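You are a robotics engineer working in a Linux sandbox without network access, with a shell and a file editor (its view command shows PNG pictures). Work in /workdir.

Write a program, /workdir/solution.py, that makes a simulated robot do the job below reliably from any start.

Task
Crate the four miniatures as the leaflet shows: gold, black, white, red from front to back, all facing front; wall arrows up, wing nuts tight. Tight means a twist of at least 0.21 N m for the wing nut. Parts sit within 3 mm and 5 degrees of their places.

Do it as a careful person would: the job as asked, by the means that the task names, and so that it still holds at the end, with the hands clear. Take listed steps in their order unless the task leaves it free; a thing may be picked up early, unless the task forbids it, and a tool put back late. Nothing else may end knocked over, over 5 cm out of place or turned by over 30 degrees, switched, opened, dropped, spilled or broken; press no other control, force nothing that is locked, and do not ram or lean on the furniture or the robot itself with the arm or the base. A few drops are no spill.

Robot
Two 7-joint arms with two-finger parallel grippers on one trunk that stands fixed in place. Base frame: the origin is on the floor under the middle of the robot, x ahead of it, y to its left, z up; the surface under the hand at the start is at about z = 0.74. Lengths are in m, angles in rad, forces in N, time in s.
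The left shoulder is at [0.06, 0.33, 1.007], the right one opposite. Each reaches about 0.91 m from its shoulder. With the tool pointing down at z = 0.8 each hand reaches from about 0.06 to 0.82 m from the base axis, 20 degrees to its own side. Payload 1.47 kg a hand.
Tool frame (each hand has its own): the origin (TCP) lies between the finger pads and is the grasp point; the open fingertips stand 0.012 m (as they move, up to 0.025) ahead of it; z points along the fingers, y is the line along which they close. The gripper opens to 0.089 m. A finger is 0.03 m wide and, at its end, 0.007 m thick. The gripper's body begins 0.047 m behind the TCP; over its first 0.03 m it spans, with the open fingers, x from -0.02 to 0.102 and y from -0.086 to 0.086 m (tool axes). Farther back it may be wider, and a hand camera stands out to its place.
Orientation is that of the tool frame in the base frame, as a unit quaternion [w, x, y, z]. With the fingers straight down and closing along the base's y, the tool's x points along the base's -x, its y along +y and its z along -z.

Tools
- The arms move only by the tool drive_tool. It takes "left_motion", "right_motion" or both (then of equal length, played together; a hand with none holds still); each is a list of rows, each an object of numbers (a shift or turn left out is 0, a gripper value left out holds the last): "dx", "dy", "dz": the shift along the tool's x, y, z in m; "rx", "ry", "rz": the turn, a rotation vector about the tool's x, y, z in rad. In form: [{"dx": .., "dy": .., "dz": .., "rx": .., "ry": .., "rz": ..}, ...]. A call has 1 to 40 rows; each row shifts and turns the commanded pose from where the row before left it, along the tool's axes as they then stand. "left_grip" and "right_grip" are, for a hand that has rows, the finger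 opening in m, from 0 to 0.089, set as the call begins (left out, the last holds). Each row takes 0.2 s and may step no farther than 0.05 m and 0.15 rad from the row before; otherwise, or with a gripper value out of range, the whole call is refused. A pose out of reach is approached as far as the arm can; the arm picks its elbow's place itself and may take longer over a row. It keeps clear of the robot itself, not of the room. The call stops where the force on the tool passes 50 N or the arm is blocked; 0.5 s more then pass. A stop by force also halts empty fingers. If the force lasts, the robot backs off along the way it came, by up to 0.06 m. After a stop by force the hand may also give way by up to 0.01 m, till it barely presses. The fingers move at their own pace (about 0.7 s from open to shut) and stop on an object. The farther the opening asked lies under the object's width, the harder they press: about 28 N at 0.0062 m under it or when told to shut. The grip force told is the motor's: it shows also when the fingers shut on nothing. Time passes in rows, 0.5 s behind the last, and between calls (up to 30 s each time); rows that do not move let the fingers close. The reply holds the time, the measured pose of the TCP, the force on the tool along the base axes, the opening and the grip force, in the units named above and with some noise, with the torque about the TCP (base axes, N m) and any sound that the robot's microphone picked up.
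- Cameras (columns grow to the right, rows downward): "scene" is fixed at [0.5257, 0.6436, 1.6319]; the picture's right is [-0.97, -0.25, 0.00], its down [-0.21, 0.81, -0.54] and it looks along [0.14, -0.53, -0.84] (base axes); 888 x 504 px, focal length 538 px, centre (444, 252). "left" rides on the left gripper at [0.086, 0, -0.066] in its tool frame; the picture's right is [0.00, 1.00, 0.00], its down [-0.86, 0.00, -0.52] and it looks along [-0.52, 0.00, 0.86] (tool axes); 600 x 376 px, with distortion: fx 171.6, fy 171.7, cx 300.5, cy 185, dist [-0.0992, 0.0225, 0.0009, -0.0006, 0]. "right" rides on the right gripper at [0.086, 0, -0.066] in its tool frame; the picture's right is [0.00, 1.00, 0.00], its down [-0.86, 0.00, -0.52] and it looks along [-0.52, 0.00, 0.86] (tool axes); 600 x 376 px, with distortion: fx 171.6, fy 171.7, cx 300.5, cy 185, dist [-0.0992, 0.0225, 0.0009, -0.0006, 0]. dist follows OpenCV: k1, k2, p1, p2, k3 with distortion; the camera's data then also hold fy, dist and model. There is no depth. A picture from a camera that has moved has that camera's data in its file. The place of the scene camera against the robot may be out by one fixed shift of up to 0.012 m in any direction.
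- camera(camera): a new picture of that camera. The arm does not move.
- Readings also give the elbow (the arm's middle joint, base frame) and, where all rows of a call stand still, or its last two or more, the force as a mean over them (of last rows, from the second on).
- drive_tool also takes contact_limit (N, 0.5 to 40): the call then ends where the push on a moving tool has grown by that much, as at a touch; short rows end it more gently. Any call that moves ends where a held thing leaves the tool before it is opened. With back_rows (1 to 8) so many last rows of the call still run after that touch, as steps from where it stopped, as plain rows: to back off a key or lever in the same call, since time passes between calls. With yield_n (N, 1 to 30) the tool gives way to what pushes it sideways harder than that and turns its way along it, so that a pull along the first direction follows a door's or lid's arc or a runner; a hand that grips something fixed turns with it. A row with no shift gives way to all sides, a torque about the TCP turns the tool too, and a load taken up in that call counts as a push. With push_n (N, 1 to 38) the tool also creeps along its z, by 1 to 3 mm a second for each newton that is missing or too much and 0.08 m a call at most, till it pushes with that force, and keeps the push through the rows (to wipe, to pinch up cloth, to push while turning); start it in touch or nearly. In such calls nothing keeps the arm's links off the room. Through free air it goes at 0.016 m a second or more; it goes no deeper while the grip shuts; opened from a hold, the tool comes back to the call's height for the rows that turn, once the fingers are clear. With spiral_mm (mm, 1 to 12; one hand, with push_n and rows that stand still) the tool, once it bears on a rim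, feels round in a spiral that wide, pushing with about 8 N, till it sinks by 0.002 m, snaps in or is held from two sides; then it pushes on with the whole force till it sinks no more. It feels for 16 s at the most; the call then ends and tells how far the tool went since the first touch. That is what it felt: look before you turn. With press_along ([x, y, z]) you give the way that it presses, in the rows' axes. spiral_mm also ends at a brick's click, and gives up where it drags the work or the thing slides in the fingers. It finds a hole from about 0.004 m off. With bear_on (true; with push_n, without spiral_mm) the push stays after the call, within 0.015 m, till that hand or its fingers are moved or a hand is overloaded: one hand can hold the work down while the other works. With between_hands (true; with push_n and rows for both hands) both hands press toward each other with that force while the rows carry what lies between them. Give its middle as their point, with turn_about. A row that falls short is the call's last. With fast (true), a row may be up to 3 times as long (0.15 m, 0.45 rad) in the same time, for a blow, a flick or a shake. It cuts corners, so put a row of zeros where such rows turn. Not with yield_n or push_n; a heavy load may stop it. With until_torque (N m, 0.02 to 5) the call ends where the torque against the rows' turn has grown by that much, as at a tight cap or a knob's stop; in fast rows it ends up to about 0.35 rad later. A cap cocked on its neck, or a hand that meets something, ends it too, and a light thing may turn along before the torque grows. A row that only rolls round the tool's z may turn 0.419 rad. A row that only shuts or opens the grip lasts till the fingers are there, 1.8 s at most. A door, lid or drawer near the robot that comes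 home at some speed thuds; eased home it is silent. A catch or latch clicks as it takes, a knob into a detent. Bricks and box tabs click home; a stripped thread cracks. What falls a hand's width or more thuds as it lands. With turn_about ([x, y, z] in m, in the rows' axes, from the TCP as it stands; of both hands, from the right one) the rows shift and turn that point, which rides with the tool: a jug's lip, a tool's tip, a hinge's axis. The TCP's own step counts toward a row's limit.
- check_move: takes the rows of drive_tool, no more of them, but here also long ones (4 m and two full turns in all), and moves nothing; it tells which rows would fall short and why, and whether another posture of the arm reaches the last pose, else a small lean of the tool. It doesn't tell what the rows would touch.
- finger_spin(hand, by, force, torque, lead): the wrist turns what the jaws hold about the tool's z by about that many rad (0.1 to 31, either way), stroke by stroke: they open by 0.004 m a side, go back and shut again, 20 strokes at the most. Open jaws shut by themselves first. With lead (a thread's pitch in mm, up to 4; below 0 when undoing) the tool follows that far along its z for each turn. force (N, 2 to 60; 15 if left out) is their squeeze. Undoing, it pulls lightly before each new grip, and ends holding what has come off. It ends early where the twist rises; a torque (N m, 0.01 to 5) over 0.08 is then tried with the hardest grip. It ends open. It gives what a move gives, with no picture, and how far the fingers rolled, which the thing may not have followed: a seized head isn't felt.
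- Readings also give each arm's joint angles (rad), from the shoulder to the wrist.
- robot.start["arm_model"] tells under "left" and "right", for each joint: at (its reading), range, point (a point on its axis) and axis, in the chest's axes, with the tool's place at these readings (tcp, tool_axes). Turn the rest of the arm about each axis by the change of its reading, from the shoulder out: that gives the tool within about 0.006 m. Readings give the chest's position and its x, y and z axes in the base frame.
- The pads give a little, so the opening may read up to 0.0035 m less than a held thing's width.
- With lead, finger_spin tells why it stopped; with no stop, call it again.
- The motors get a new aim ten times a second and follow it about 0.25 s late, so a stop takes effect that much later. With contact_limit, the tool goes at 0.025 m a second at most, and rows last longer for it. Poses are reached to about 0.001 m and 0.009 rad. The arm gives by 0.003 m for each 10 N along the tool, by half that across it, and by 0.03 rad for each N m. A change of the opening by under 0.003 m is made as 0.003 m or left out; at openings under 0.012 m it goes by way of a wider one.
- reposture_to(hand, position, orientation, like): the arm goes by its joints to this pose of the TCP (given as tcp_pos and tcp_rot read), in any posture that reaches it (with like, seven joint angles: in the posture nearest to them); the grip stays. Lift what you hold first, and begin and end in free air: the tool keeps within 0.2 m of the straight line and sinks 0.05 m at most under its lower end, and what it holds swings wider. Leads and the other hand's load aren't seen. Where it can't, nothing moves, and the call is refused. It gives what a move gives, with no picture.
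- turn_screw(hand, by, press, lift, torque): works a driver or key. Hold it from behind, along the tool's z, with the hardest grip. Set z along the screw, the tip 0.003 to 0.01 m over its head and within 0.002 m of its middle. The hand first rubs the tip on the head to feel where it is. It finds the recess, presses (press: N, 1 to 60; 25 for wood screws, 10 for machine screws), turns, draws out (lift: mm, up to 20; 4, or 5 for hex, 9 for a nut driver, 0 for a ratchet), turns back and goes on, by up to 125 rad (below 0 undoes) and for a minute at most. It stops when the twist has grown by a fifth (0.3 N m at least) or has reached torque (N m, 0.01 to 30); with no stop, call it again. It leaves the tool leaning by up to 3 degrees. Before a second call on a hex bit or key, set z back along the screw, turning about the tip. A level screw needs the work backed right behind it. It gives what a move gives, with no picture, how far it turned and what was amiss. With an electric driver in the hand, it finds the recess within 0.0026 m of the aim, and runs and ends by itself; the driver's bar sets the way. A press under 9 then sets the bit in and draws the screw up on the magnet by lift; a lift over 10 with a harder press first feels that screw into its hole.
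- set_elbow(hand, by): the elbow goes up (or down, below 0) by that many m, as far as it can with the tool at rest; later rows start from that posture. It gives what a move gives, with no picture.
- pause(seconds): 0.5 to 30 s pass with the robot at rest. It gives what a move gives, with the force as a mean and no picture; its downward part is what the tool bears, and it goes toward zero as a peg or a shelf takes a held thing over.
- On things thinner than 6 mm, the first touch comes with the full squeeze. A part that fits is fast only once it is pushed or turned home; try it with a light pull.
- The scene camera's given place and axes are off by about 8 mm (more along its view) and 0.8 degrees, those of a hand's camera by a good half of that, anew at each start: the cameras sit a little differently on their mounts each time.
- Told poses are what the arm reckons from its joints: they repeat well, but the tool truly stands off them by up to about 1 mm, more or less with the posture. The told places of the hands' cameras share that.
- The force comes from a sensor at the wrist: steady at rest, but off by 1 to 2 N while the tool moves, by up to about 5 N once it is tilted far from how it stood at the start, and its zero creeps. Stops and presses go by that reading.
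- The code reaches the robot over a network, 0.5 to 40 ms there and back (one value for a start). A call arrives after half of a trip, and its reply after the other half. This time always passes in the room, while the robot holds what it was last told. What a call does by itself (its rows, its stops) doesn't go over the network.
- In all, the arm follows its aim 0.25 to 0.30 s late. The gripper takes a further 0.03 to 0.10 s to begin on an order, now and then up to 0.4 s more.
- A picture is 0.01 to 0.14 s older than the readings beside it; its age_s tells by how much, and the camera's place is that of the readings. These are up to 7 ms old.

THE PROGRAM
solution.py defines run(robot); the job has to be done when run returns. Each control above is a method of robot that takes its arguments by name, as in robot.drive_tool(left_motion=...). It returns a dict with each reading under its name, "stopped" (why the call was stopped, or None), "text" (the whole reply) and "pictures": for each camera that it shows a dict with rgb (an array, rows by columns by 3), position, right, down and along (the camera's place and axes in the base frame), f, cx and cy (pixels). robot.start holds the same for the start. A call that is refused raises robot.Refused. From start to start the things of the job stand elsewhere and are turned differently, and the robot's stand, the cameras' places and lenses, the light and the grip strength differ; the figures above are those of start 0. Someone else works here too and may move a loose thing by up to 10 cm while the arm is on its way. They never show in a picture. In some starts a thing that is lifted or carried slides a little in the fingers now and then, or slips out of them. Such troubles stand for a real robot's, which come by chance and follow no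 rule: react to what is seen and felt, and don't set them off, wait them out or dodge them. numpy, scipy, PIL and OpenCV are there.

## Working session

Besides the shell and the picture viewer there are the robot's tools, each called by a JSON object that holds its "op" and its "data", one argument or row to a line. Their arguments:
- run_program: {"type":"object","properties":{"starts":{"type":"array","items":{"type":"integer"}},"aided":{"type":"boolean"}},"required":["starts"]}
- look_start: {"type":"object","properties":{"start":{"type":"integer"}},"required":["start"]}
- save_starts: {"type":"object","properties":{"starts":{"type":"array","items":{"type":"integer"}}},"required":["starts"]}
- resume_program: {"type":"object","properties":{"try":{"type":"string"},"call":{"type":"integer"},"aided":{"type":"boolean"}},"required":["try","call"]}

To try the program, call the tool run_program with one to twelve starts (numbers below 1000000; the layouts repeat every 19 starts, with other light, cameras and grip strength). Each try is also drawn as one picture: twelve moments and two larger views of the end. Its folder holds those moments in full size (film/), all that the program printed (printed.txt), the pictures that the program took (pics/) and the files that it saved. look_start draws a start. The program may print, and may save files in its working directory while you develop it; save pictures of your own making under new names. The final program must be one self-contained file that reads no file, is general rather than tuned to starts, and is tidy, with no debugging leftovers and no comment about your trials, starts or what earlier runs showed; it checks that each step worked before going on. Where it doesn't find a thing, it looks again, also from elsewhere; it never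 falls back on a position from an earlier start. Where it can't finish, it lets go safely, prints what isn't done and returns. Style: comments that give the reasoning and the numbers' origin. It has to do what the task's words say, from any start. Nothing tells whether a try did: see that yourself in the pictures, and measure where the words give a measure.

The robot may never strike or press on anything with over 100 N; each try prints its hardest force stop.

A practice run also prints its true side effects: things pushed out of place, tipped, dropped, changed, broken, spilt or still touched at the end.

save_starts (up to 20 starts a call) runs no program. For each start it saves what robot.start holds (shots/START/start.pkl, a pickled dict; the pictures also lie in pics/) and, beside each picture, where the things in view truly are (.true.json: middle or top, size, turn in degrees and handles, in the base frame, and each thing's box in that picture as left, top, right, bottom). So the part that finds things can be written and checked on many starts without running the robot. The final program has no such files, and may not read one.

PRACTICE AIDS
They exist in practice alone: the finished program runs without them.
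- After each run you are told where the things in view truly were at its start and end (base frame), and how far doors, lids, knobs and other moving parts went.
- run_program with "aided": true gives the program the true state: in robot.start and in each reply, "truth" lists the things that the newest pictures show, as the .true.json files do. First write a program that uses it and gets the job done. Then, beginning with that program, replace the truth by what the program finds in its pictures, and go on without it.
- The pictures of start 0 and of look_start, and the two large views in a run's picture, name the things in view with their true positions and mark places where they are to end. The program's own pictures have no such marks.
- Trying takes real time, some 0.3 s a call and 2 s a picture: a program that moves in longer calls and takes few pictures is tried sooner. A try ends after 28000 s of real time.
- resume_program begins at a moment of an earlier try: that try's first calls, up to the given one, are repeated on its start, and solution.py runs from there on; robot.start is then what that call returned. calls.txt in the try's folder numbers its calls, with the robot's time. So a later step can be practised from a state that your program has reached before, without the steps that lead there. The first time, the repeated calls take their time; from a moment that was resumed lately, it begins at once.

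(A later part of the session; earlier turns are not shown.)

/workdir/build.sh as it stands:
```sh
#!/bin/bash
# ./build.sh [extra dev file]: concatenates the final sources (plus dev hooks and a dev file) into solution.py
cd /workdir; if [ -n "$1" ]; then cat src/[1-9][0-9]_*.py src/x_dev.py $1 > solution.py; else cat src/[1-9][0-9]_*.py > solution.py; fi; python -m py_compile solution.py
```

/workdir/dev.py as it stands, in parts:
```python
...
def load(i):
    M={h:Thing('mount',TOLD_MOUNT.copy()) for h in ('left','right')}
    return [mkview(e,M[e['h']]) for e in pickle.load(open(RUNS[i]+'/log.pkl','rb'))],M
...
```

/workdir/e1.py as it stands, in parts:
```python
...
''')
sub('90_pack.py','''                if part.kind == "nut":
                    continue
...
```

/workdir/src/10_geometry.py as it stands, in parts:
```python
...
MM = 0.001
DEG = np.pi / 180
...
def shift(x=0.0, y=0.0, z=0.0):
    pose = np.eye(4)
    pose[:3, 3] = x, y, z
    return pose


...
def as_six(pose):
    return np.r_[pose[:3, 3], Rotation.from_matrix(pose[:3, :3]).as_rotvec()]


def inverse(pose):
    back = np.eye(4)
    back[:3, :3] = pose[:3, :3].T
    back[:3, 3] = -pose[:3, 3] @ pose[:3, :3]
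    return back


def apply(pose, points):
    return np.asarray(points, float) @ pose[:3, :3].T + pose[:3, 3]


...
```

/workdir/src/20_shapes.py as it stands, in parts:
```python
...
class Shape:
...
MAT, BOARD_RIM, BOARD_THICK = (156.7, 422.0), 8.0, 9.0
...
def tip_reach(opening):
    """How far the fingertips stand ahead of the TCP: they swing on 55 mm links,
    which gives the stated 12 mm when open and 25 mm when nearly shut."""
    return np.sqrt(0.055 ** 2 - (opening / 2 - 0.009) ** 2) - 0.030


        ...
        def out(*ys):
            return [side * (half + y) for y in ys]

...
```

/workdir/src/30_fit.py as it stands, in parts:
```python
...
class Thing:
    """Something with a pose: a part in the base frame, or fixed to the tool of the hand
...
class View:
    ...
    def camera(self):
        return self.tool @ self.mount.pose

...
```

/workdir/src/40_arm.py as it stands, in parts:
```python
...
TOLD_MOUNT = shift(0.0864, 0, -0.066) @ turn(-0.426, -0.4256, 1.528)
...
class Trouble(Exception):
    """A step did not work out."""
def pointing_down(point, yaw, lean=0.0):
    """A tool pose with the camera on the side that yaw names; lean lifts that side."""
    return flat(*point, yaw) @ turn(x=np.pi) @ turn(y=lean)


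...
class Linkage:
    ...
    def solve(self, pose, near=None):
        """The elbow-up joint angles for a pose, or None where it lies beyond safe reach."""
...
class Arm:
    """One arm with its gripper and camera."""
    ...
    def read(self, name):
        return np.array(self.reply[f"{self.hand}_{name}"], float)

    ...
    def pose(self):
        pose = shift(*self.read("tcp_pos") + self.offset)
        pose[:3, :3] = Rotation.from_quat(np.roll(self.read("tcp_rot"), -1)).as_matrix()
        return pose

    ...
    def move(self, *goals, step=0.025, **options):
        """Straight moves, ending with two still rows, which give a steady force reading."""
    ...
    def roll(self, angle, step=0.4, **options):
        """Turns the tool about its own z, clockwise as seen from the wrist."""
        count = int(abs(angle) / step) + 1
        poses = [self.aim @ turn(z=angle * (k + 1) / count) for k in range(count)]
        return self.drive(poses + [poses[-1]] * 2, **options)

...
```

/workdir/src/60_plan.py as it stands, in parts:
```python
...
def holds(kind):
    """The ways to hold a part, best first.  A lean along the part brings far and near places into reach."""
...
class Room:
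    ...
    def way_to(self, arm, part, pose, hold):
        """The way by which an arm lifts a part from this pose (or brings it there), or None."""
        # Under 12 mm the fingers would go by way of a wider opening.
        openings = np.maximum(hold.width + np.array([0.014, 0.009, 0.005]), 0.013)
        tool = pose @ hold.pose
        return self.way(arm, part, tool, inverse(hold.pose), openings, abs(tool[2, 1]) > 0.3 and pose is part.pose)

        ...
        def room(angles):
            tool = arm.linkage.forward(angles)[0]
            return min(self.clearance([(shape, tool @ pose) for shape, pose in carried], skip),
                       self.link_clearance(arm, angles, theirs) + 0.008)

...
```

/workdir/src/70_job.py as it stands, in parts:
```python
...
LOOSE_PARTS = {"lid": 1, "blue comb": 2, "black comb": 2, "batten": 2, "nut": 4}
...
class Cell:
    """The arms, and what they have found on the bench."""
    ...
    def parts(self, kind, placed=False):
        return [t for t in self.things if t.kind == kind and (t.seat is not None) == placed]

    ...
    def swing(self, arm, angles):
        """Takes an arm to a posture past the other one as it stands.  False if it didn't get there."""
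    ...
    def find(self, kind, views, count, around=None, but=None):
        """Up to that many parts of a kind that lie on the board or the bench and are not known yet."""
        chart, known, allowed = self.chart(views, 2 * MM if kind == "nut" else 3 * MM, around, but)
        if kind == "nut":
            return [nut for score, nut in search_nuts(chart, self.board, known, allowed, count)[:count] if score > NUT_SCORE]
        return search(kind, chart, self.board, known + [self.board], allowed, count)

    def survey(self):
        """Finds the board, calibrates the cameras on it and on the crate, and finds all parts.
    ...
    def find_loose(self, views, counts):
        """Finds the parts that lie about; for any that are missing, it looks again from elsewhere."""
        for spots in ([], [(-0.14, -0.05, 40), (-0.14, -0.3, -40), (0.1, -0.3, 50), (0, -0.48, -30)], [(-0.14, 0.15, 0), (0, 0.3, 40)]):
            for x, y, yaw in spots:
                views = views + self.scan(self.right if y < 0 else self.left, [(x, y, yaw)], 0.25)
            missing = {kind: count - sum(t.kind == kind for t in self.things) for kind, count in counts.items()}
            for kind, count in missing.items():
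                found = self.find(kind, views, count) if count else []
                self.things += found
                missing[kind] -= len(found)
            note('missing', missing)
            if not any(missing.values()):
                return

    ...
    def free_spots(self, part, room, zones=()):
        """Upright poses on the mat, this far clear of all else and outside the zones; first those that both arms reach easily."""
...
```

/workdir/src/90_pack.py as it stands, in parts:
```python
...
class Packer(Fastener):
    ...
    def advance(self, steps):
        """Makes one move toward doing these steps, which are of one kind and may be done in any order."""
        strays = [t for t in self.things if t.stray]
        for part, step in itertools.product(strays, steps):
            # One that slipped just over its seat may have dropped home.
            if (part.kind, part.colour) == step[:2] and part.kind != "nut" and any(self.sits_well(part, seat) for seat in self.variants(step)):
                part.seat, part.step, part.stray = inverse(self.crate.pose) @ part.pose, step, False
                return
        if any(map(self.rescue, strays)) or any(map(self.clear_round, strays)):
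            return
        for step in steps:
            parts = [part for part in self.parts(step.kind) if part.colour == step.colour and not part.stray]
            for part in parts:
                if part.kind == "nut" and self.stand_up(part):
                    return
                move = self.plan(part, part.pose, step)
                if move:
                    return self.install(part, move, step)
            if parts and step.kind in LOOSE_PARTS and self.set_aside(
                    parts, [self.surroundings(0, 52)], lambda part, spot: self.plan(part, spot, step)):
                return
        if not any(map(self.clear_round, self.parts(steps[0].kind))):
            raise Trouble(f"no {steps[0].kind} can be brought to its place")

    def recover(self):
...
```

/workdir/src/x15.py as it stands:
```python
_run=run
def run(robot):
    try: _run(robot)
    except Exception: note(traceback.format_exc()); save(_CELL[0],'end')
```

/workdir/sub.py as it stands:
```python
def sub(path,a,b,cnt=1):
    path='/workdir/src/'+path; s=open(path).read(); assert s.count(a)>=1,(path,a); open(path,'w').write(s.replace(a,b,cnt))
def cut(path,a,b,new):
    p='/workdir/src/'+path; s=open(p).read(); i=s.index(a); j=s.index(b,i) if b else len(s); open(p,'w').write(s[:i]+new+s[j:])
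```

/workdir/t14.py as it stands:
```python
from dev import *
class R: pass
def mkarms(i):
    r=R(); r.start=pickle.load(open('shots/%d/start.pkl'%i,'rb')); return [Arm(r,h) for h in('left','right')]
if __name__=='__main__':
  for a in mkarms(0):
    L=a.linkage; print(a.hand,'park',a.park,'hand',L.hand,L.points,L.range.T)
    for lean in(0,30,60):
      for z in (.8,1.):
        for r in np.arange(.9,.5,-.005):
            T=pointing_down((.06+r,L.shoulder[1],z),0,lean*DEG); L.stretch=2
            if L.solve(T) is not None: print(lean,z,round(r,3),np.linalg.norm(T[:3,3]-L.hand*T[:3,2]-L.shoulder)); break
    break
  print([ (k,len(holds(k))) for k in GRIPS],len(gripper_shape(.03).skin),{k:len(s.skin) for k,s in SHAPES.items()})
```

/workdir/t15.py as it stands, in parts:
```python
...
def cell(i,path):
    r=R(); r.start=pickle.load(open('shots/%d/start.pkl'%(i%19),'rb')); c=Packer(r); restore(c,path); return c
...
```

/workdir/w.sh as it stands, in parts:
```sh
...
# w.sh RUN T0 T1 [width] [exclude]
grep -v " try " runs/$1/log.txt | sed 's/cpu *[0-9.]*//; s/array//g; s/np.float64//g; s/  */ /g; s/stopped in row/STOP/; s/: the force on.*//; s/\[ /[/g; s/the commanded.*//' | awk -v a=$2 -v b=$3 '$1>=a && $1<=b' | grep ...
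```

```bash
cd /workdir && grep -h "TOUCH" runs/037_*/log.txt runs/034_*/log.txt| cut -c1-120; grep -n -B6 -A3 "TOUCH" runs/037_start110/log.txt | cut -c1-200; grep -n "push\|drive_tool" runs/037_start110/calls.txt | sed -n 1,24p | cut -c1-160
```

```text
 106.5 cpu 31.6 TOUCH rise 1.10 z 748.80 5.300000000000001 0.0
  95.4 cpu 26.0 TOUCH rise 0.48 z 748.92 2.8 0.0
  95.7 cpu 27.4 TOUCH rise 0.42 z 748.81 2.6 0.0
  97.4 cpu 28.4 TOUCH rise 2.63 z 748.92 4.9 0.0
 111.3 cpu 32.8 TOUCH rise 1.07 z 748.37 2.8 0.0
 102.3 cpu 31.5 TOUCH rise 0.24 z 748.79 2.8 0.0
  97.3 cpu 29.6 TOUCH rise 1.40 z 748.78 5.5 0.0
 102.4 cpu 31.7 TOUCH rise -0.38 z 746.64 2.5 0.0
 113.9 cpu 36.1 TOUCH rise 0.99 z 748.94 2.8000000000000003 0.0
  94.3 cpu 25.6 TOUCH rise 0.71 z 748.90 2.3000000000000003 0.0
 159.0 cpu 60.7 TOUCH rise 0.63 z 748.49 2.7 0.0
 106.0 cpu 38.8 TOUCH rise 2.05 z 749.37 2.5 0.0
 116.0 cpu 40.0 TOUCH rise 0.85 z 748.96 2.3 0.0
 103.8 cpu 39.1 TOUCH rise 0.97 z 748.51 2.2 0.0
 102.2 cpu 39.8 TOUCH rise 2.09 z 748.65 2.8 0.0
 103.3 cpu 37.9 TOUCH rise 1.98 z 748.91 2.5 0.0
 113.7 cpu 37.4 TOUCH rise 0.99 z 748.38 2.5 0.0
 111.8 cpu 41.0 TOUCH rise 0.35 z 748.78 2.7 0.0
 114.6 cpu 39.8 TOUCH rise -0.11 z 748.19 5.1000000000000005 0.0
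 104.3 cpu 36.9 TOUCH rise 2.52 z 749.12 2.5 0.0
14-  56.7 cpu 13.1    orient miniature white [-0.08  0.02 -0.04  0.17] 
15-  56.7 cpu 14.1    orient wall None [-0.24 -0.24  0.23  0.24] 
16-  56.7 cpu 15.1    orient wall None [-0.25 -0.25  0.24  0.24] 
17-  56.7 cpu 16.0    orient wall None [-0.28 -0.28  0.26  0.27] 
18-  56.7 cpu 17.0    orient wall None [-0.38 -0.38  0.37  0.38] 
19-  56.7 cpu 31.6 missing {'lid': 0, 'blue comb': 0, 'black comb': 0, 'batten': 0, 'nut': 0}
20: 102.4 cpu 31.7 TOUCH rise -0.38 z 746.64 2.5 0.0
21- 105.1 cpu 40.7 refined [array([-2.67, -1.93,  3.81, -1.55, -4.  ,  1.13]), array([ -2.9 ,   1.42, -11.57,  -1.21,   6.71,   2.28])]
22- 105.1 cpu 40.7 SAVE survey
23- 105.1 cpu 41.0 MOVE black comb None left cost 0.0 lean 0 open 0.040 0.040 11 10 from [442.87 -50.24 759.64]
41:41 83.5 s drive_tool
43:43 90.0 s drive_tool
44:44 91.1 s drive_tool
45:45 92.2 s drive_tool
46:46 93.4 s drive_tool
47:47 94.5 s drive_tool
48:48 95.6 s drive_tool
49:49 96.8 s drive_tool
50:50 97.9 s drive_tool
51:51 99.0 s drive_tool
52:52 100.1 s drive_tool
53:53 101.3 s drive_tool
54:54 102.4 s drive_tool
55:55 105.1 s drive_tool
56:56 115.5 s drive_tool
59:59 128.4 s drive_tool
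61:61 131.7 s drive_tool
62:62 133.9 s drive_tool
63:63 134.8 s drive_tool
64:64 136.7 s drive_tool
65:65 141.3 s drive_tool
71:71 156.7 s drive_tool
72:72 157.6 s drive_tool
75:75 159.2 s drive_tool
```

```bash
cd /workdir && ./build.sh && cat > t41.py <<'E'
from t15 import *
for n in (110,107,109,106):
    c=cell(n,'runs/037_start%d/survey.pkl'%n); probe=Thing('nut',np.eye(4))
    for spot in c.free_spots(probe,0.012):
        w=c.room.way_to(c.right,probe,spot,holds('nut')[0])
        if w: print(n,np.round(spot[:3,3]*1000),np.round(apply(inverse(c.board.pose),spot[:3,3])*1000),np.round(w.poses[0][:3,0],2),np.round(w.angles,2),MAT); break
E
python t41.py; for s in 110 109; do grep -E "lowered|crate 0" runs/037_start$s/log.txt | head -8 | cut -c1-130; done; ls runs/037_start110/film | head -3
```

```text
110 [ 448. -135.  747.] [ -80. -220.    0.] [1. 0. 0.] [ 0.47  0.04  0.    2.33 -0.    0.78  0.46] (156.7, 422.0)
107 [ 447. -245.  748.] [ -80. -230.    0.] [ 1. -0.  0.] [ 0.22 -0.09  0.    2.47 -0.    0.76  0.22] (156.7, 422.0)
109 [ 406. -195.  749.] [-120. -230.    0.] [ 1. -0.  0.] [ 0.37 -0.17  0.    2.55  0.    0.76  0.37] (156.7, 422.0)
106 [ 446. -134.  749.] [ -80. -220.    0.] [1. 0. 0.] [ 0.47  0.03  0.    2.33 -0.    0.78  0.47] (156.7, 422.0)
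  14.1 cpu  0.9 crate 0.55712616 [ 50. -12.   0.   0.   0.   0.]
 147.5 cpu 41.4    crate 0.69 3591 1 [-1.15  0.39  0.58  1.31  1.34  1.07] views [18, 19]
 157.6 cpu 42.0    crate 0.70 2410 1 [ 0.62 -0.14  0.34  1.25 -0.01 -0.16] views [20, 21]
 161.3 cpu 42.2    lowered [ 0.11 -0.29  2.35] [0.  0.1 0.2] q3 0.01
 168.5 cpu 42.5    crate 0.70 3597 1 [-0.71  0.18  0.26  1.56  1.37 -0.07] views [22, 23]
 211.5 cpu 46.7    lowered [ 0.29  0.35 -3.53] [-0.1  0.2  0.3] q3 0.03
 231.2 cpu 47.2    crate 0.75 5996 1 [ 1.25  0.02 -0.42  2.1  -0.4  -1.93] views [25, 26, 27, 28, 29]
 273.7 cpu 57.7    crate 0.75 3533 1 [-1.29 -0.04  0.27 -0.7   1.63  3.55] views [31, 32]
  12.6 cpu  0.9 crate 0.5798256 [54.   16.    0.    0.    0.   69.81]
 140.5 cpu 39.6    crate 0.75 3564 1 [0.22 0.2  0.12 1.22 0.72 0.91] views [18, 19]
 151.0 cpu 40.0    crate 0.71 2343 1 [ 0.18 -0.33  0.05 -1.37  3.11  0.34] views [20, 21]
 160.2 cpu 40.2    lowered [ 0.35  0.2  -0.18] [-0.2  0.2  0.6] q3 0.01
 167.0 cpu 40.5    crate 0.75 3685 1 [-0.18 -0.23  0.04  0.09  0.52 -1.34] views [22, 23]
 205.8 cpu 41.4    crate 0.78 3184 1 [-0.4   1.1  -0.19  0.89  1.73  1.48] views [25, 26]
 216.5 cpu 41.9    crate 0.75 2077 1 [ 0.29 -0.08 -0.26  2.42  1.44  0.15] views [27, 28]
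 225.7 cpu 42.1    lowered [-0.2  -0.17 -0.13] [ 0.1 -0.2  0.8] q3 -0.03
00_0s.png
01_57s.png
02_145s.png
```

```bash
cd /workdir && grep -E "MOVE|ASIDE|lowered|PLACED|ground|shut" runs/037_start110/log.txt | sed 's/cpu *[0-9.]*//; s/  */ /g' | awk '/MOVE|ASIDE/{printf "\n%s",substr($0,1,44); next}/lowered/{printf " |low %s %s %s %s",$3,$4,$5,$6; next}/shut/{printf " |shut %s",$3}' | cut -c1-170; echo; sed -n '/MOVE black comb/,/step1/p' runs/037_start110/log.txt | grep -v " try" | sed -n '14,34p' | cut -c1-170
```

```text
 105.1 MOVE black comb None left cost 0.0 le |shut 16.3 |low [ 0.11 -0.29 2.35]
 168.5 ASIDE black comb True -90 right cost  |shut 16.3 |low [ 0.29 0.35 -3.53]
 231.2 MOVE black comb None left cost 0.0 le |shut 16.3 |low [ 0.02 0.43 -0.17]
 294.2 ASIDE batten True 0 left cost 2.5 fro |shut 18.0 |low [ 0.26 0.02 -0.44]
 352.2 MOVE miniature red left cost 0.0 lean |shut 13.3 |low [-0.26 -0.14 -0.27] [-0.2
 414.6 MOVE miniature white left cost 0.0 le |shut 12.8 |low [ 0.02 -0.49 0.91]
 477.2 MOVE miniature black left cost 0.0 le |shut 13.3 |low [-0.1 -0.27 -0.62] [-0.1
 542.0 MOVE miniature gold left cost 0.0 lea |shut 13.3 |low [-0.17 -0.41 -0.16] [0.4
 601.2 MOVE blue comb None left cost 0.9 lea |shut 16.3 |low [ 0.76 -0.28 -0.11]
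 656.5 MOVE blue comb None right cost 0.0 le
 686.0 MOVE blue comb None left cost 0.0 lea |shut 16.3 |low [0.71 0. 0.14] [-0.5
 745.5 MOVE wall None left cost 0.0 lean 0 o |shut 4.8 |low [ 0.14 0.33 -0.4 |shut 4.8
 832.3 MOVE wall None left cost 0.0 lean 0 o |shut 4.8 |low [0.43 0.66 0.34] [-0.4
 886.7 MOVE wall None left cost 0.0 lean 0 o |shut 4.8 |low [ 1.15 -0.21 0.08]
 946.4 MOVE wall None left cost 0.0 lean 0 o |shut 4.8 |low [-0.19 0.06 1.05] [-0.3
 995.0 MOVE lid None right cost 0.0 lean 0 o |shut 20.1 |low [0.14 0.54 0.6 ]
1047.5 MOVE batten None left cost 0.0 lean 0 |shut 18.0 |low [ 0.42 -0.01 1.16]
1105.3 MOVE batten None left cost 0.9 lean 1 |shut 18.0 |low [-0.21 0.02 1.01] [
1209.1 MOVE nut None right cost 0.0 lean 0 o |shut 2.7 |low [-0.78 -0.11 0.85] [0.6
1441.8 MOVE nut None left cost 0.0 lean 0 op |shut 13.6
1493.8 MOVE nut None left cost 0.0 lean 0 op |shut 13.6
1547.6 MOVE nut None left cost 0.0 lean 0 op |shut 2.7 |low [ 0.49 0.27 -0.76]
1800.8 MOVE nut None right cost 0.0 lean 0 o |shut 2.7 |low [-0.07 0.09 6.83] [
2046.5 MOVE nut None right cost 0.0 lean 0 o |shut 2.7 |low [-0.33 0.53 1.48] [-0.8 |shut 20.1

 162.4 cpu 42.3    open [0.2 0.7 0.3]
 168.5 cpu 42.5    crate 0.70 3597 1 [-0.71  0.18  0.26  1.56  1.37 -0.07] views [22, 23]
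 168.5 cpu 42.7     black comb 0.72 535 [ 0.92 40.16 21.55  0.71 -7.19  2.02]
 168.5 cpu 42.7    PLACED black comb off 1.0 mm 0.4 deg [585.34 125.53 781.65]
 168.5 cpu 42.7 SAVE step0
 168.5 cpu 46.5 ASIDE black comb True -90 right cost 6.0 from [ 331.52 -143.03  750.04] to [448.13 -82.22 755.1 ]
 183.8 cpu 46.6    confirm 0.79 301 [-0.58  0.24  0.38 -3.36 -4.83  0.32] views 24
 189.5 cpu 46.6    down [ 0.53 -0.15 -0.04  0.99  4.94 -0.38] [ 0.2 -0.1 -0.6] None q3 -0.02
 190.8 cpu 46.6    shut 16.3 [ 0.8 -0.1  0.7] 27.5
 192.7 cpu 46.6    lifted [ 0.3 -0.1 -0.6] 0.0163
 211.5 cpu 46.7    lowered [ 0.29  0.35 -3.53] [-0.1  0.2  0.3] q3 0.03
 212.4 cpu 46.7    open [1.2 0.6 0.6]
 231.2 cpu 47.2    crate 0.75 5996 1 [ 1.25  0.02 -0.42  2.1  -0.4  -1.93] views [25, 26, 27, 28, 29]
 231.2 cpu 57.1    located 0.70 (array([448.07, -84.52, 758.21]), array([-0.01,  0.01,  1.  ]))
 231.2 cpu 57.1 SOUGHT black comb [448.32 -74.4  765.05] (array([447.97, -84.41, 745.21]), array([-0.01,  0.01,  1.  ])) [25, 26, 27, 28, 29]
 231.2 cpu 57.1    stray False
 231.2 cpu 57.3 MOVE black comb None left cost 0.0 lean 0 open 0.040 0.040 11 10 from [448.07 -84.52 759.64]
 255.4 cpu 57.3    confirm 0.72 326 [-0.86 -0.44 -0.73 -0.37  0.83  0.72] views 30
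 261.1 cpu 57.4    down [ 0.41  0.43  0.68 -1.62 -1.18  1.56] [0.4 1.  0.1] None q3 0.02
 262.0 cpu 57.4    shut 16.3 [0.3 1.3 0.2] 27.7
 263.9 cpu 57.4    lifted [0.6 0.7 0.1] 0.0163
```

```bash
cd /workdir && cat > src/x25.py <<'E'
def run(robot):
    a=Arm(robot,'right'); b=Arm(robot,'left'); a.other,b.other=b,a
    top=a.pose
    for dx,dy in((0,0),(0,.012),(.012,0),(-.012,0)):
        a.move(shift(dx,dy)@top); out=['%.1f'%a.read('contact_force')[2]]
        for k in range(14):
            a.move(shift(z=-MM)@a.aim); f=a.read('contact_force')[2]
            if k>5: out.append('%.1f:%.1f'%((a.pose[2,3]-tip_reach(0))*1000,f))
            if f>7: break
        print(dx,dy,a.opening,' '.join(out)); a.move(shift(z=.01)@a.aim)
E
./build.sh src/x25.py; sed -n 38,44p runs/037_start110/calls.txt; sed -n 1,250p src/40_arm.py | sed -n '/^class Arm/,$p'
```

```text
38 55.3 s camera
39 56.7 s reposture_to
40 56.8 s camera
41 83.5 s drive_tool
42 85.0 s reposture_to
43 90.0 s drive_tool
44 91.1 s drive_tool
class Arm:
    """One arm with its gripper and camera."""

    def __init__(self, robot, hand):
        self.robot, self.hand, self.reply = robot, hand, robot.start
        self.linkage = Linkage(robot.start, hand)
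        self.mount = Thing("mount", TOLD_MOUNT)
        # The place told with a picture is the finer one; the plain readings lie up to 1 mm off it.
        self.offset = np.zeros(3)
        self.aim = self.pose
        self.held = self.other = None
        self.exit = []      # while the hand is down among the parts, the poses that lead back up
        # Parked, the hand stands high on its own side, out of the other's way.
        self.side = np.sign(self.linkage.shoulder[1])
        self.park = self.linkage.solve(pointing_down((0.38, 0.36 * self.side, 1.07), max(self.side, 0) * 40 * DEG))
        self.parked, self.parked_hull = False, self.hull(self.park)

    def hull(self, angles):
        """Balls (middle, radius) round the links, the gripper and what it holds."""
        hand = np.array([(0, 0, -0.03, 0.07), (0, 0, -0.11, 0.07), (0.08, 0, -0.08, 0.04)])
        if self.held:
            hand = np.vstack([hand, np.r_[self.held.middle, np.linalg.norm(np.diff(self.held.shape.bounds, axis=0)) / 2]])
        hand[:, :3] = apply(self.linkage.forward(angles)[0], hand[:, :3])
        return np.vstack([self.linkage.bulges(angles), hand])

    def read(self, name):
        return np.array(self.reply[f"{self.hand}_{name}"], float)

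    @property
    def pose(self):
        pose = shift(*self.read("tcp_pos") + self.offset)
        pose[:3, :3] = Rotation.from_quat(np.roll(self.read("tcp_rot"), -1)).as_matrix()
        return pose

    @property
    def angles(self):
        return self.read("joint angles")

    @property
    def opening(self):
        return float(self.read("grip_width"))

    def arrive(self, reply, goal):
        """Takes in a move's reply.  True if nothing stopped it."""
        self.reply = self.other.reply = reply
        distance, angle = gap(goal, self.pose)
        arrived = not reply["stopped"] and distance < 6 * MM and angle < 3 * DEG
        # Rows count from the last commanded pose, but after a stop from where the tool is.
        self.aim = goal if arrived else self.pose
        for arm in (self, self.other):
            if arm.held and arm.opening < EMPTY:
                part = arm.let_go()
                part.lost = True
                raise Trouble(f"the {part.kind} has left the fingers")
        if self.held and "left the tool" in (reply["stopped"] or ""):
            # Shutting the fingers fully tells whether it is gone or has only tumbled between them.
            self.grip(0)
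            raise Trouble(f"the {self.held.kind} has twisted in the fingers")
        return arrived

    def let_go(self):
        """Notes that the held part is on its own, and returns it."""
        part, self.held = self.held, None
        part.pose, part.shape, part.hand = self.pose @ part.pose, SHAPES[part.kind], None
        return part

    def drive(self, poses, opening=None, **options):
        """Leads the tool through the poses, one a row.  True if nothing stopped it."""
        for first in range(0, len(poses), 40):
            piece = poses[first:first + 40]
            rows = [dict(zip(ROW_KEYS, as_six(inverse(a) @ b).tolist()))
                    for a, b in zip([self.aim] + piece, piece)]
            if opening is not None:
                options[f"{self.hand}_grip"] = float(np.clip(opening, 0, OPEN))
            if not self.arrive(self.robot.drive_tool(**{f"{self.hand}_motion": rows}, **options), piece[-1]):
                return False
        return True

    def move(self, *goals, step=0.025, **options):
        """Straight moves, ending with two still rows, which give a steady force reading."""
        poses = [self.aim]
        for goal in goals:
            start = poses[-1]
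            distance, angle = gap(start, goal)
            count = int(max(distance / step, angle / 0.1)) + 1
            poses += [between(start, goal, (k + 1) / count) for k in range(count)]
        return self.drive(poses[1:] + [poses[-1]] * 2, **options)

    def retreat(self):
        """Rises into free air alongside the way by which the hand came down."""
        passed = [pose for pose in self.exit if pose[2, 3] < self.aim[2, 3] + 5 * MM] or self.exit[:1]
        goals = [shift(*pose[:2, 3] - passed[-1][:2, 3], pose[2, 3] - self.aim[2, 3]) @ self.aim
                 for pose in self.exit[len(passed):]]
        self.exit = []
        if goals:
            self.move(*goals, step=0.015)

    def roll(self, angle, step=0.4, **options):
        """Turns the tool about its own z, clockwise as seen from the wrist."""
        count = int(abs(angle) / step) + 1
        poses = [self.aim @ turn(z=angle * (k + 1) / count) for k in range(count)]
        return self.drive(poses + [poses[-1]] * 2, **options)

    def centre(self, goal):
        """Brings the tool to a pose as exactly as it goes: the joints settle in steps of about 1 mm,
        but are read finely.  Returns the shift of the aim that this took."""
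        extra = np.zeros(3)
        for _ in range(5):
            if not self.move(shift(*extra) @ goal):
                break
            off = goal[:3, 3] - self.pose[:3, 3]
            if np.linalg.norm(off[:2]) < 0.3 * MM:
                break
            extra = (extra + 0.7 * off).clip(-1.5 * MM, 1.5 * MM)
        return shift(*extra)

    def swing(self, angles):
        """Goes to a posture by its joints, as rows would let the elbow wander toward the room's wall.
        It goes in pieces: on a long swing the robot picks a path of its own."""
        start, self.parked = self.angles, False
        count = int(np.abs((angles - start) * (1, 1, 1, 1, 1.4, 1.4, 0.6)).max() / 1.2) + 1
        for piece in np.linspace(start, angles, count + 1)[1:]:
            goal = self.linkage.forward(piece)[0]
            quaternion = np.roll(Rotation.from_matrix(goal[:3, :3]).as_quat(), 1)
            try:
                reply = self.robot.reposture_to(hand=self.hand, position=(goal[:3, 3] - self.offset).tolist(),
                                                orientation=quaternion.tolist(), like=piece.tolist())
            except self.robot.Refused as refusal:
                note('REFUSED', self.angles, piece, refusal)
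                return False
            if not self.arrive(reply, goal):
                return False
        return True

    def grip(self, opening):
        self.drive([self.aim], opening)

    def look(self):
        return self.view(self.robot.camera(camera=self.hand)["pictures"][self.hand])

    def view(self, picture):
        camera = shift(*picture["position"])
        axes = np.array([picture[k] for k in ("right", "down", "along")]).T
        camera[:3, :3] = Rotation.from_matrix(axes).as_matrix()
        tool = camera @ inverse(TOLD_MOUNT)
        change = tool[:3, 3] - self.pose[:3, 3]
        self.offset, self.aim = self.offset + change, shift(*change) @ self.aim
        return View(picture, self.hand, self.mount, tool, self.opening)
```

{"op": "resume_program", "data": {
  "try": "037_start110",
  "call": 43,
  "aided": true
}}

```text
start 110: the program ran to its end; ended at 158 s after 60 calls; force stops 0; side effects: none; picture: runs/038_start110/film.png
truly, at the start (base frame, m): gold framed miniature middle [0.567, 0.27, 0.794], turned -90.0 degrees; crate wall middle [0.647, 0.435, 0.805], turned -90.0 degrees; black framed miniature middle [0.407, 0.27, 0.794], turned -90.0 degrees; crate wall middle [0.567, 0.435, 0.805], turned -90.0 degrees; white framed miniature middle [0.647, 0.27, 0.794], turned -90.0 degrees; crate wall middle [0.487, 0.435, 0.805], turned -90.0 degrees; red framed miniature middle [0.487, 0.27, 0.794], turned -90.0 degrees; crate wall middle [0.407, 0.435, 0.805], turned -90.0 degrees; black foam comb middle [0.442, -0.05, 0.762], turned -90.0 degrees; blue foam comb middle [0.656, -0.059, 0.761], turned -93.0 degrees; lid batten middle [0.471, 0.097, 0.755], turned 179.0 degrees; black foam comb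 middle [0.331, -0.143, 0.753], turned 8.0 degrees; blue foam comb middle [0.607, -0.108, 0.761], turned -90.0 degrees; lid batten middle [0.397, 0.085, 0.755], turned 0.0 degrees; crate lid middle [0.637, -0.244, 0.763], turned 16.0 degrees; wing nut middle [0.441, -0.199, 0.756], turned -151.0 degrees
truly, at the end (base frame, m): gold framed miniature middle [0.567, 0.27, 0.794], turned -90.0 degrees; crate wall middle [0.647, 0.435, 0.805], turned -90.0 degrees; black framed miniature middle [0.407, 0.27, 0.794], turned -90.0 degrees; crate wall middle [0.567, 0.435, 0.805], turned -90.0 degrees; white framed miniature middle [0.647, 0.27, 0.794], turned -90.0 degrees; crate wall middle [0.487, 0.435, 0.805], turned -90.0 degrees; red framed miniature middle [0.487, 0.27, 0.794], turned -90.0 degrees; crate wall middle [0.407, 0.435, 0.805], turned -90.0 degrees; black foam comb middle [0.442, -0.05, 0.762], turned -90.0 degrees; blue foam comb middle [0.656, -0.059, 0.761], turned -93.0 degrees; lid batten middle [0.471, 0.097, 0.755], turned 179.0 degrees; black foam comb middle [0.331, -0.143, 0.753], turned 8.0 degrees; blue foam comb middle [0.607, -0.108, 0.761], turned -90.0 degrees; lid batten middle [0.397, 0.085, 0.755], turned 0.0 degrees; crate lid middle [0.637, -0.244, 0.763], turned 16.0 degrees; wing nut middle [0.443, -0.197, 0.755], turned -151.0 degrees
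0 0 0.0 -0.1 752.9:0.1 751.9:-0.1 751.1:-0.2 750.0:0.1 750.0:2.6 750.0:5.1 750.0:7.4
0 0.012 0.0 -0.4 753.2:-0.1 752.1:-0.3 751.3:-0.3 750.3:-0.3 750.0:1.8 750.0:4.7 750.0:7.1
0.012 0 0.0 -0.2 752.7:-0.2 751.7:-0.3 750.6:-0.2 750.1:0.8 750.0:2.5 750.0:4.8 750.0:7.1
-0.012 0 0.0 -0.4 753.1:0.0 752.1:-0.3 751.0:-0.2 750.0:-0.2 750.0:2.5 750.0:4.9 749.9:7.3
```

```bash
cd /workdir && cat > src/x25.py <<'E'
def run(robot):
    c=Cell(robot); 
    for a in c.arms:
        for (x,y,z,yaw,lean) in ((.4,.3,1.05,0,0),(.55,.2,.98,40,20),(.45,.1,1.0,-60,20),(.62,.3,1.0,0,35),(.38,.36,1.07,0,0)):
            q=a.linkage.solve(pointing_down((x,y*a.side,z),yaw*DEG,lean*DEG))
            a.swing(q); p0=a.read('tcp_pos'); out=[]
            for k in range(3):
                r=robot.camera(camera=a.hand); pic=r['pictures'][a.hand]
                cam=shift(*pic['position']); cam[:3,:3]=np.array([pic[k] for k in('right','down','along')]).T
                t=(cam@inverse(TOLD_MOUNT))
                p=np.array(r.get(a.hand+'_tcp_pos',[np.nan]*3))
                out.append('%s %s'%(np.round((t[:3,3]-p0)*1000,1),np.round((t[:3,3]-p)*1000,1)))
                if k==1: robot.pause(seconds=1)
            print(a.hand,' | '.join(out))
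    print([k for k in r])
E
./build.sh src/x25.py
```

```text
(no output)
```

{"op": "run_program", "data": {
  "starts": [110],
  "aided": true
}}

```text
start 110: the program ran to its end; ended at 47 s after 57 calls; force stops 0; side effects: none; picture: runs/039_start110/film.png
truly, at the start (base frame, m): gold framed miniature middle [0.567, 0.27, 0.794], turned -90.0 degrees; crate wall middle [0.647, 0.435, 0.805], turned -90.0 degrees; black framed miniature middle [0.407, 0.27, 0.794], turned -90.0 degrees; crate wall middle [0.567, 0.435, 0.805], turned -90.0 degrees; white framed miniature middle [0.647, 0.27, 0.794], turned -90.0 degrees; crate wall middle [0.487, 0.435, 0.805], turned -90.0 degrees; red framed miniature middle [0.487, 0.27, 0.794], turned -90.0 degrees; crate wall middle [0.407, 0.435, 0.805], turned -90.0 degrees; black foam comb middle [0.442, -0.05, 0.762], turned -90.0 degrees; blue foam comb middle [0.656, -0.059, 0.761], turned -93.0 degrees; lid batten middle [0.471, 0.097, 0.755], turned 179.0 degrees; black foam comb middle [0.331, -0.143, 0.753], turned 8.0 degrees; blue foam comb middle [0.607, -0.108, 0.761], turned -90.0 degrees; lid batten middle [0.397, 0.085, 0.755], turned 0.0 degrees; crate lid middle [0.637, -0.244, 0.763], turned 16.0 degrees; wing nut middle [0.441, -0.199, 0.756], turned -151.0 degrees
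truly, at the end (base frame, m): gold framed miniature middle [0.567, 0.27, 0.794], turned -90.0 degrees; crate wall middle [0.647, 0.435, 0.805], turned -90.0 degrees; black framed miniature middle [0.407, 0.27, 0.794], turned -90.0 degrees; crate wall middle [0.567, 0.435, 0.805], turned -90.0 degrees; white framed miniature middle [0.647, 0.27, 0.794], turned -90.0 degrees; crate wall middle [0.487, 0.435, 0.805], turned -90.0 degrees; red framed miniature middle [0.487, 0.27, 0.794], turned -90.0 degrees; crate wall middle [0.407, 0.435, 0.805], turned -90.0 degrees; black foam comb middle [0.442, -0.05, 0.762], turned -90.0 degrees; blue foam comb middle [0.656, -0.059, 0.761], turned -93.0 degrees; lid batten middle [0.471, 0.097, 0.755], turned 179.0 degrees; black foam comb middle [0.331, -0.143, 0.753], turned 8.0 degrees; blue foam comb middle [0.607, -0.108, 0.761], turned -90.0 degrees; lid batten middle [0.397, 0.085, 0.755], turned 0.0 degrees; crate lid middle [0.637, -0.244, 0.763], turned 16.0 degrees; wing nut middle [0.441, -0.199, 0.756], turned -151.0 degrees
left [ 0.4 -0.8  0.2] [nan nan nan] | [ 0.4 -0.8  0.2] [nan nan nan] | [ 0.4 -0.5  0.3] [nan nan nan]
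left [ 0.2 -0.3  0.1] [nan nan nan] | [ 0.2 -0.3  0.3] [nan nan nan] | [-0.   0.   0.5] [nan nan nan]
left [ 0.2 -0.6  0.3] [nan nan nan] | [ 0.2 -0.6  0.3] [nan nan nan] | [ 0.3 -0.4  0.3] [nan nan nan]
left [ 0.2 -0.4  0.3] [nan nan nan] | [ 0.2 -0.4  0.3] [nan nan nan] | [-0.1 -0.6  0.1] [nan nan nan]
left [ 0.5 -0.6 -0. ] [nan nan nan] | [ 0.5 -0.6 -0.1] [nan nan nan] | [ 0.7 -0.8 -0.4] [nan nan nan]
right [-1.3 -0.2 -3.5] [nan nan nan] | [-1.4 -0.2 -3.5] [nan nan nan] | [-1.3 -0.2 -3.4] [nan nan nan]
right [-0.2 -0.9 -3.8] [nan nan nan] | [-0.1 -0.9 -3.8] [nan nan nan] | [-0.5 -0.8 -3.5] [nan nan nan]
right [-0.2  0.4 -4. ] [nan nan nan] | [-0.2  0.4 -4.1] [nan nan nan] | [-0.1  0.  -4.2] [nan nan nan]
right [ 0.6 -0.3 -4.2] [nan nan nan] | [ 0.6 -0.3 -4.2] [nan nan nan] | [ 0.5  0.2 -4.3] [nan nan nan]
right [-1.1 -0.2 -3.6] [nan nan nan] | [-1.1 -0.2 -3.6] [nan nan nan] | [-0.9 -0.2 -3.5] [nan nan nan]
['stopped', 'text', 'taken', 'truth', 'pictures']
```

```bash
cd /workdir && grep -n "TOLD_MOUNT =" -B3 -A3 src/*.py | head -20; ./build.sh; cat > t42.py <<'E'
from t14 import *
import glob
for f in sorted(glob.glob('shots/*/start.pkl'),key=lambda f:int(f.split('/')[1]))[:24]:
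    s=pickle.load(open(f,'rb')); o=[]
    for h in('left','right'):
        pic=s['pictures'][h]; cam=shift(*pic['position']); cam[:3,:3]=np.array([pic[k] for k in('right','down','along')]).T
        T=shift(*s[h+'_tcp_pos']); T[:3,:3]=Rotation.from_quat(np.roll(s[h+'_tcp_rot'],-1)).as_matrix()
        o.append(np.round(as_six(inverse(T)@cam@inverse(TOLD_MOUNT))*1000,1))
    print(f.split('/')[1],*o)
E
python t42.py; grep -h refined runs/037_*/log.txt | sed 's/.*refined//; s/array//g' | cut -c1-120
```

```text
src/40_arm.py-3-# ------------------------------------------------------------------ the arms
src/40_arm.py-4-
src/40_arm.py-5-# The hand camera's place on the tool as the robot tells it; calibration corrects it.
src/40_arm.py:6:TOLD_MOUNT = shift(0.0864, 0, -0.066) @ turn(-0.426, -0.4256, 1.528)
src/40_arm.py-7-OPEN = 0.089
src/40_arm.py-8-EMPTY = 0.0012      # jaws that stand closer than this hold nothing
src/40_arm.py-9-ROW_KEYS = ("dx", "dy", "dz", "rx", "ry", "rz")
0 [-0.4 -0.7 -0.   0.3  0.6 -0.9] [-0.3 -0.1  0.1 -0.1  0.2  0.9]
1 [ 0.5 -0.1 -0.1  1.1  1.8  0.4] [ 0.4 -0.2  0.4 -0.1  0.7  0.9]
2 [-0.   0.3 -0.2  1.5 -1.8 -0.5] [ 0.1  0.   0.3  1.2 -0.7 -0.3]
3 [ 0.1 -0.4 -0.5 -1.  -1.7 -0.2] [-0.2 -0.6  0.5 -1.1 -1.6  0.4]
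4 [ 0.6  0.2 -0.3  1.4  0.5 -1.1] [ 0.5 -0.2  0.4  1.1 -0.9 -0.9]
5 [ 0.   0.6 -0.2  2.1 -0.5 -0.1] [ 0.1  0.3  0.5  1.1 -0.1  1.2]
6 [ 0.7  0.5 -0.1 -1.8  1.4  0.4] [ 0.6  0.3  0.5 -0.6  1.  -0.9]
7 [-0.1  0.9 -0.2 -1.7 -0.8 -0.9] [ 0.1  0.4  0.5 -1.4 -1.5 -1.6]
8 [ 0.2  0.1 -0.5  0.2 -1.2  2.5] [ 0.1  0.2  0.3 -0.8 -0.5  1.3]
9 [-0.4  0.6 -0.2 -1.3 -0.2 -1. ] [-0.1  0.6  1.1 -1.5  0.7 -0.9]
10 [ 0.6  0.1 -0.  -0.7  0.6  2.1] [ 0.4 -0.3  0.6 -1.   0.9  0.4]
11 [ 0.1  0.6 -0.4 -1.4 -0.2 -0.8] [ 0.2  0.4  0.6 -0.5 -0.4 -0.8]
12 [-0.4  0.2 -0.2  0.8 -0.4 -0.4] [-0.1  0.3  0.1  1.5  0.8  0.3]
13 [-0.7  0.1 -0.5  0.2 -1.5 -0.1] [-1.3  0.5  1.9  0.8 -0.7 -0.7]
14 [-0.6  0.4 -0.2  0.6 -0.2  0.7] [-0.2  0.3  0.5 -0.2 -0.1 -0.1]
15 [ 0.7  0.1 -0.5 -2.3  1.1  0.8] [ 0.5  0.2  0.7 -1.   1.2 -0.6]
16 [ 0.2 -0.3 -0.4 -1.2  0.4  1.7] [ 0.1 -0.2  0.4 -2.7 -0.4 -1.1]
17 [-0.1  0.2 -0.2  0.2  1.2 -0.2] [-2.3  0.4  4.1 -0.   1.1 -1. ]
18 [ 0.7  0.5 -0.1 -1.6 -0.5  0.6] [ 0.4  0.4  0.5 -0.9 -0.9  1. ]
 [([-1.9 , -2.91, -5.47, -2.23, -3.51, -0.04]), ([ 8.2 , -1.55, -1.06, -1.87, -9.16,  7.54])]
 [([-0.6 , -4.07,  3.45, -0.75,  5.73, -1.66]), ([ 1.47,  6.06, -1.75, -4.03,  2.98, -1.78])]
 [([ 1.87, -2.42,  8.42,  1.09, -3.  , -8.13]), ([-2.41, -4.97,  2.61,  5.22, -9.16,  4.89])]
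 [([ 4.13, -3.83, -0.17, -9.13,  3.63, -5.38]), ([-1.47,  2.85, -0.26, -2.69, -0.69,  3.18])]
 [([-2.74,  0.72,  2.91, -3.63,  0.69, -2.96]), ([-1.43, -4.22, -1.61,  0.25, -3.24, -3.23])]
 [([-5.46,  1.32,  7.82,  0.75, -4.88,  0.62]), ([ 4.06, -5.85, -6.92, -0.76, -4.26,  2.31])]
 [([-1.58,  2.85, -0.29,  2.68, -8.3 ,  0.81]), ([-3.25, -2.05, 21.44, -3.58, -2.93,  5.54])]
 [([-2.67, -1.93,  3.81, -1.55, -4.  ,  1.13]), ([ -2.9 ,   1.42, -11.57,  -1.21,   6.71,   2.28])]
 [([ 3.18, -0.15, -4.05,  8.96,  3.2 , -2.8 ]), ([-3.56, -1.77,  8.9 , -5.84,  4.87, -7.83])]
 [([ 1.44, -5.97,  7.16, -5.17,  6.43,  3.59]), ([-6.46,  0.28,  0.21,  1.4 ,  5.64, -4.24])]
```

```bash
cd /workdir && cat > e2.py <<'E'
from sub import *
sub('40_arm.py','''        self.mount = Thing("mount", TOLD_MOUNT)
        # The place told with a picture is the finer one; the plain readings lie up to 1 mm off it.
        self.offset = np.zeros(3)
''','''        # The place told with a picture is the finer one; the plain readings lie up to 0.8 mm off it.
        # Any more than that along the line of sight is a camera that sits farther forward on its mount.
        self.offset, picture = np.zeros(3), robot.start["pictures"][hand]
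        ahead = (picture["position"] - (self.pose @ TOLD_MOUNT)[:3, 3]) @ picture["along"]
        self.told = TOLD_MOUNT @ shift(z=ahead * (abs(ahead) > 0.8 * MM))
        self.mount = Thing("mount", self.told)
''')
sub('40_arm.py','tool = camera @ inverse(TOLD_MOUNT)','tool = camera @ inverse(self.told)')
sub('90_pack.py','''        if not any(map(self.clear_round, self.parts(steps[0].kind))):
            raise Trouble(f"no {steps[0].kind} can be brought to its place")
''','''        kind = steps[0].kind
        if not any(map(self.clear_round, self.parts(kind))):
            # Perhaps they don't lie as they were seen to, or one has not been seen at all.
            for part in self.parts(kind):
                part.lost = True
            if len(self.parts(kind)) < len(steps):
                self.find_loose([], {kind: LOOSE_PARTS[kind]})
            raise Trouble(f"no {kind} can be brought to its place")
''')
E
python e2.py; cat src/x_dev.py; grep -n "class Chart" -A32 src/50_find.py
```

```text
# ---- dev only
import pickle,time,os,traceback
np.set_printoptions(precision=2,suppress=True,linewidth=200)
_T0=time.process_time(); _CELL=[None]; VIEWS=[]
def note(*a):
    if a[0]=='CELL': _CELL[0]=a[1]; return
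    if a[0]=='SAVE': save(_CELL[0],a[1])
    c=_CELL[0]; t=max(x.reply['time'] for x in c.arms) if c else 0
    with open('log.txt','a') as f: print('%6.1f cpu%5.1f'%(t,time.process_time()-_T0),*a,file=f)
_view=Arm.view
def _v(self,picture):
    v=_view(self,picture); v.n=len(VIEWS); c=_CELL[0]
    e=dict(tag='',h=self.hand,rgb=v.rgb.astype(np.uint8),tool=v.tool,focal=v.focal,centre=v.centre,lens=v.lens,opening=self.opening,time=self.reply['time'])
    VIEWS.append(e); os.makedirs('views',exist_ok=True); pickle.dump(e,open('views/%03d.pkl'%v.n,'wb')); return v
Arm.view=_v
def state(c): return dict(things=[dict(kind=t.kind,pose=t.pose,hand=t.hand,colour=t.colour,seat=t.seat,vague=t.vague,stray=t.stray,lost=t.lost,tight=t.tight,step=None if t.step is None else [k for k,x in enumerate(LEAFLET) if x is t.step][0]) for t in c.things],mounts={a.hand:(a.mount.pose,a.mount.colour) for a in c.arms},edges=c.edges,offsets={a.hand:a.offset for a in c.arms},n=len(VIEWS))
def save(c,name): pickle.dump(state(c),open(name+'.pkl','wb'))
def restore(c,path):
    s=pickle.load(open(path,'rb')); c.things[:]=[]
    for d in s['things']:
        t=Thing(d['kind'],d['pose']); t.hand,t.colour,t.seat=d['hand'],d['colour'],d['seat']; t.vague=d.get('vague',t.vague); t.stray,t.lost,t.tight=[d.get(k,False) for k in('stray','lost','tight')]; t.step=None if t.seat is None else min((x for x in LEAFLET if x.kind==t.kind),key=lambda x:np.linalg.norm((x.seat-t.seat)[:3,3])); c.things.append(t)
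    c.board,c.crate=[[t for t in c.things if t.kind==k][0] for k in('board','crate')]
    c.edges=s['edges']; c.room.furnish(c.board,*c.edges)
    for a in c.arms:
        a.mount.pose,a.mount.colour=s['mounts'][a.hand]; a.offset=s['offsets'][a.hand]; a.aim=a.pose
        a.held=next((t for t in c.things if t.hand==a.hand),None)

_arrive=Arm.arrive
def _a(self,reply,goal):
    if reply['stopped'] and np.linalg.norm(reply[self.hand+'_contact_force'])>-1 and ('50 N' in reply['stopped'] or 'blocked' in reply['stopped']):
        note('HARD',self.hand,reply['stopped'][:150],reply[self.hand+'_tcp_pos'],[f.name for f in traceback.extract_stack()[-6:-1]])
    return _arrive(self,reply,goal)
Arm.arrive=_a
36:class Chart:
37-    """A level grid, in which several pictures are laid over each other.
38-    What the known things or the fingers cover is left out."""
39-
40-    def __init__(self, frame, xs, ys, cell, views, known=()):
41-        self.frame, self.cell, self.views = frame, cell, views
42-        self.xs, self.ys = np.arange(*xs, cell), np.arange(*ys, cell)
43-        self.grid = np.stack(np.meshgrid(self.xs, self.ys, [0.0], indexing="ij"), -1)[:, :, 0]
44-        self.bare = [np.float32(~view.covered(known)) for view in views]
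45-
46-    def draw(self, layers, height):
47-        """The mean of each view's layers at that height, near views counting most, and where any shows it."""
48-        total, weights = 0.0, 1e-9
49-        for view, bare in zip(self.views, self.bare):
50-            points = apply(inverse(view.camera) @ self.frame @ shift(z=height), self.grid)
51-            pixels = view.project(points)
52-            weight = view.inside(pixels) * view.colours(pixels, bare) / np.linalg.norm(points, axis=-1) ** 3
53-            total = total + weight * np.array([view.colours(pixels, np.float32(a)) for a in layers(view)])
54-            weights = weights + weight
55-        return *np.float32(total / weights), np.float32(weights > 1)
56-
57-    def oddness(self, height):
58-        """How far each cell's colour is from its surroundings (0 to 1), and where it is shown.
59-        The board's rim and the wood's grain run along the chart's axes, so a median along
60-        one of them keeps these and loses only small things.  Shade counts little."""
61-        *layers, shown = self.draw(features, height)
62-        layers, distances = np.array(layers), []
63-        for axis in (1, 2):
64-            index = np.arange(layers.shape[axis])
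65-            copies = [layers.take(index + round(k * 0.009 / self.cell), axis, mode="clip") for k in range(-4, 5)]
66-            change = layers - np.median(copies, axis=0)
67-            change[0] *= np.where(change[0] < 0, 0.3, 1)
68-            distances.append(((change.T / (0.4, 0.07, 0.07)).T ** 2).sum(0))
```

```bash
cd /workdir && cat > e3.py <<'E'
from sub import *
sub('70_job.py','found = self.find(kind, views, count) if count else []','found = self.find(kind, views, count) if count and views else []')
E
python e3.py; ./build.sh; cat > t42.py <<'E'
from t14 import *
for i in (0,9,13,17): print(i,[np.round(as_six(inverse(TOLD_MOUNT)@a.told)*1000,1)[2] for a in mkarms(i)])
E
python t42.py; ./build.sh src/x15.py
```

```text
0 [np.float64(0.0), np.float64(0.0)]
9 [np.float64(0.0), np.float64(0.9)]
13 [np.float64(0.0), np.float64(2.3)]
17 [np.float64(0.0), np.float64(4.7)]
```

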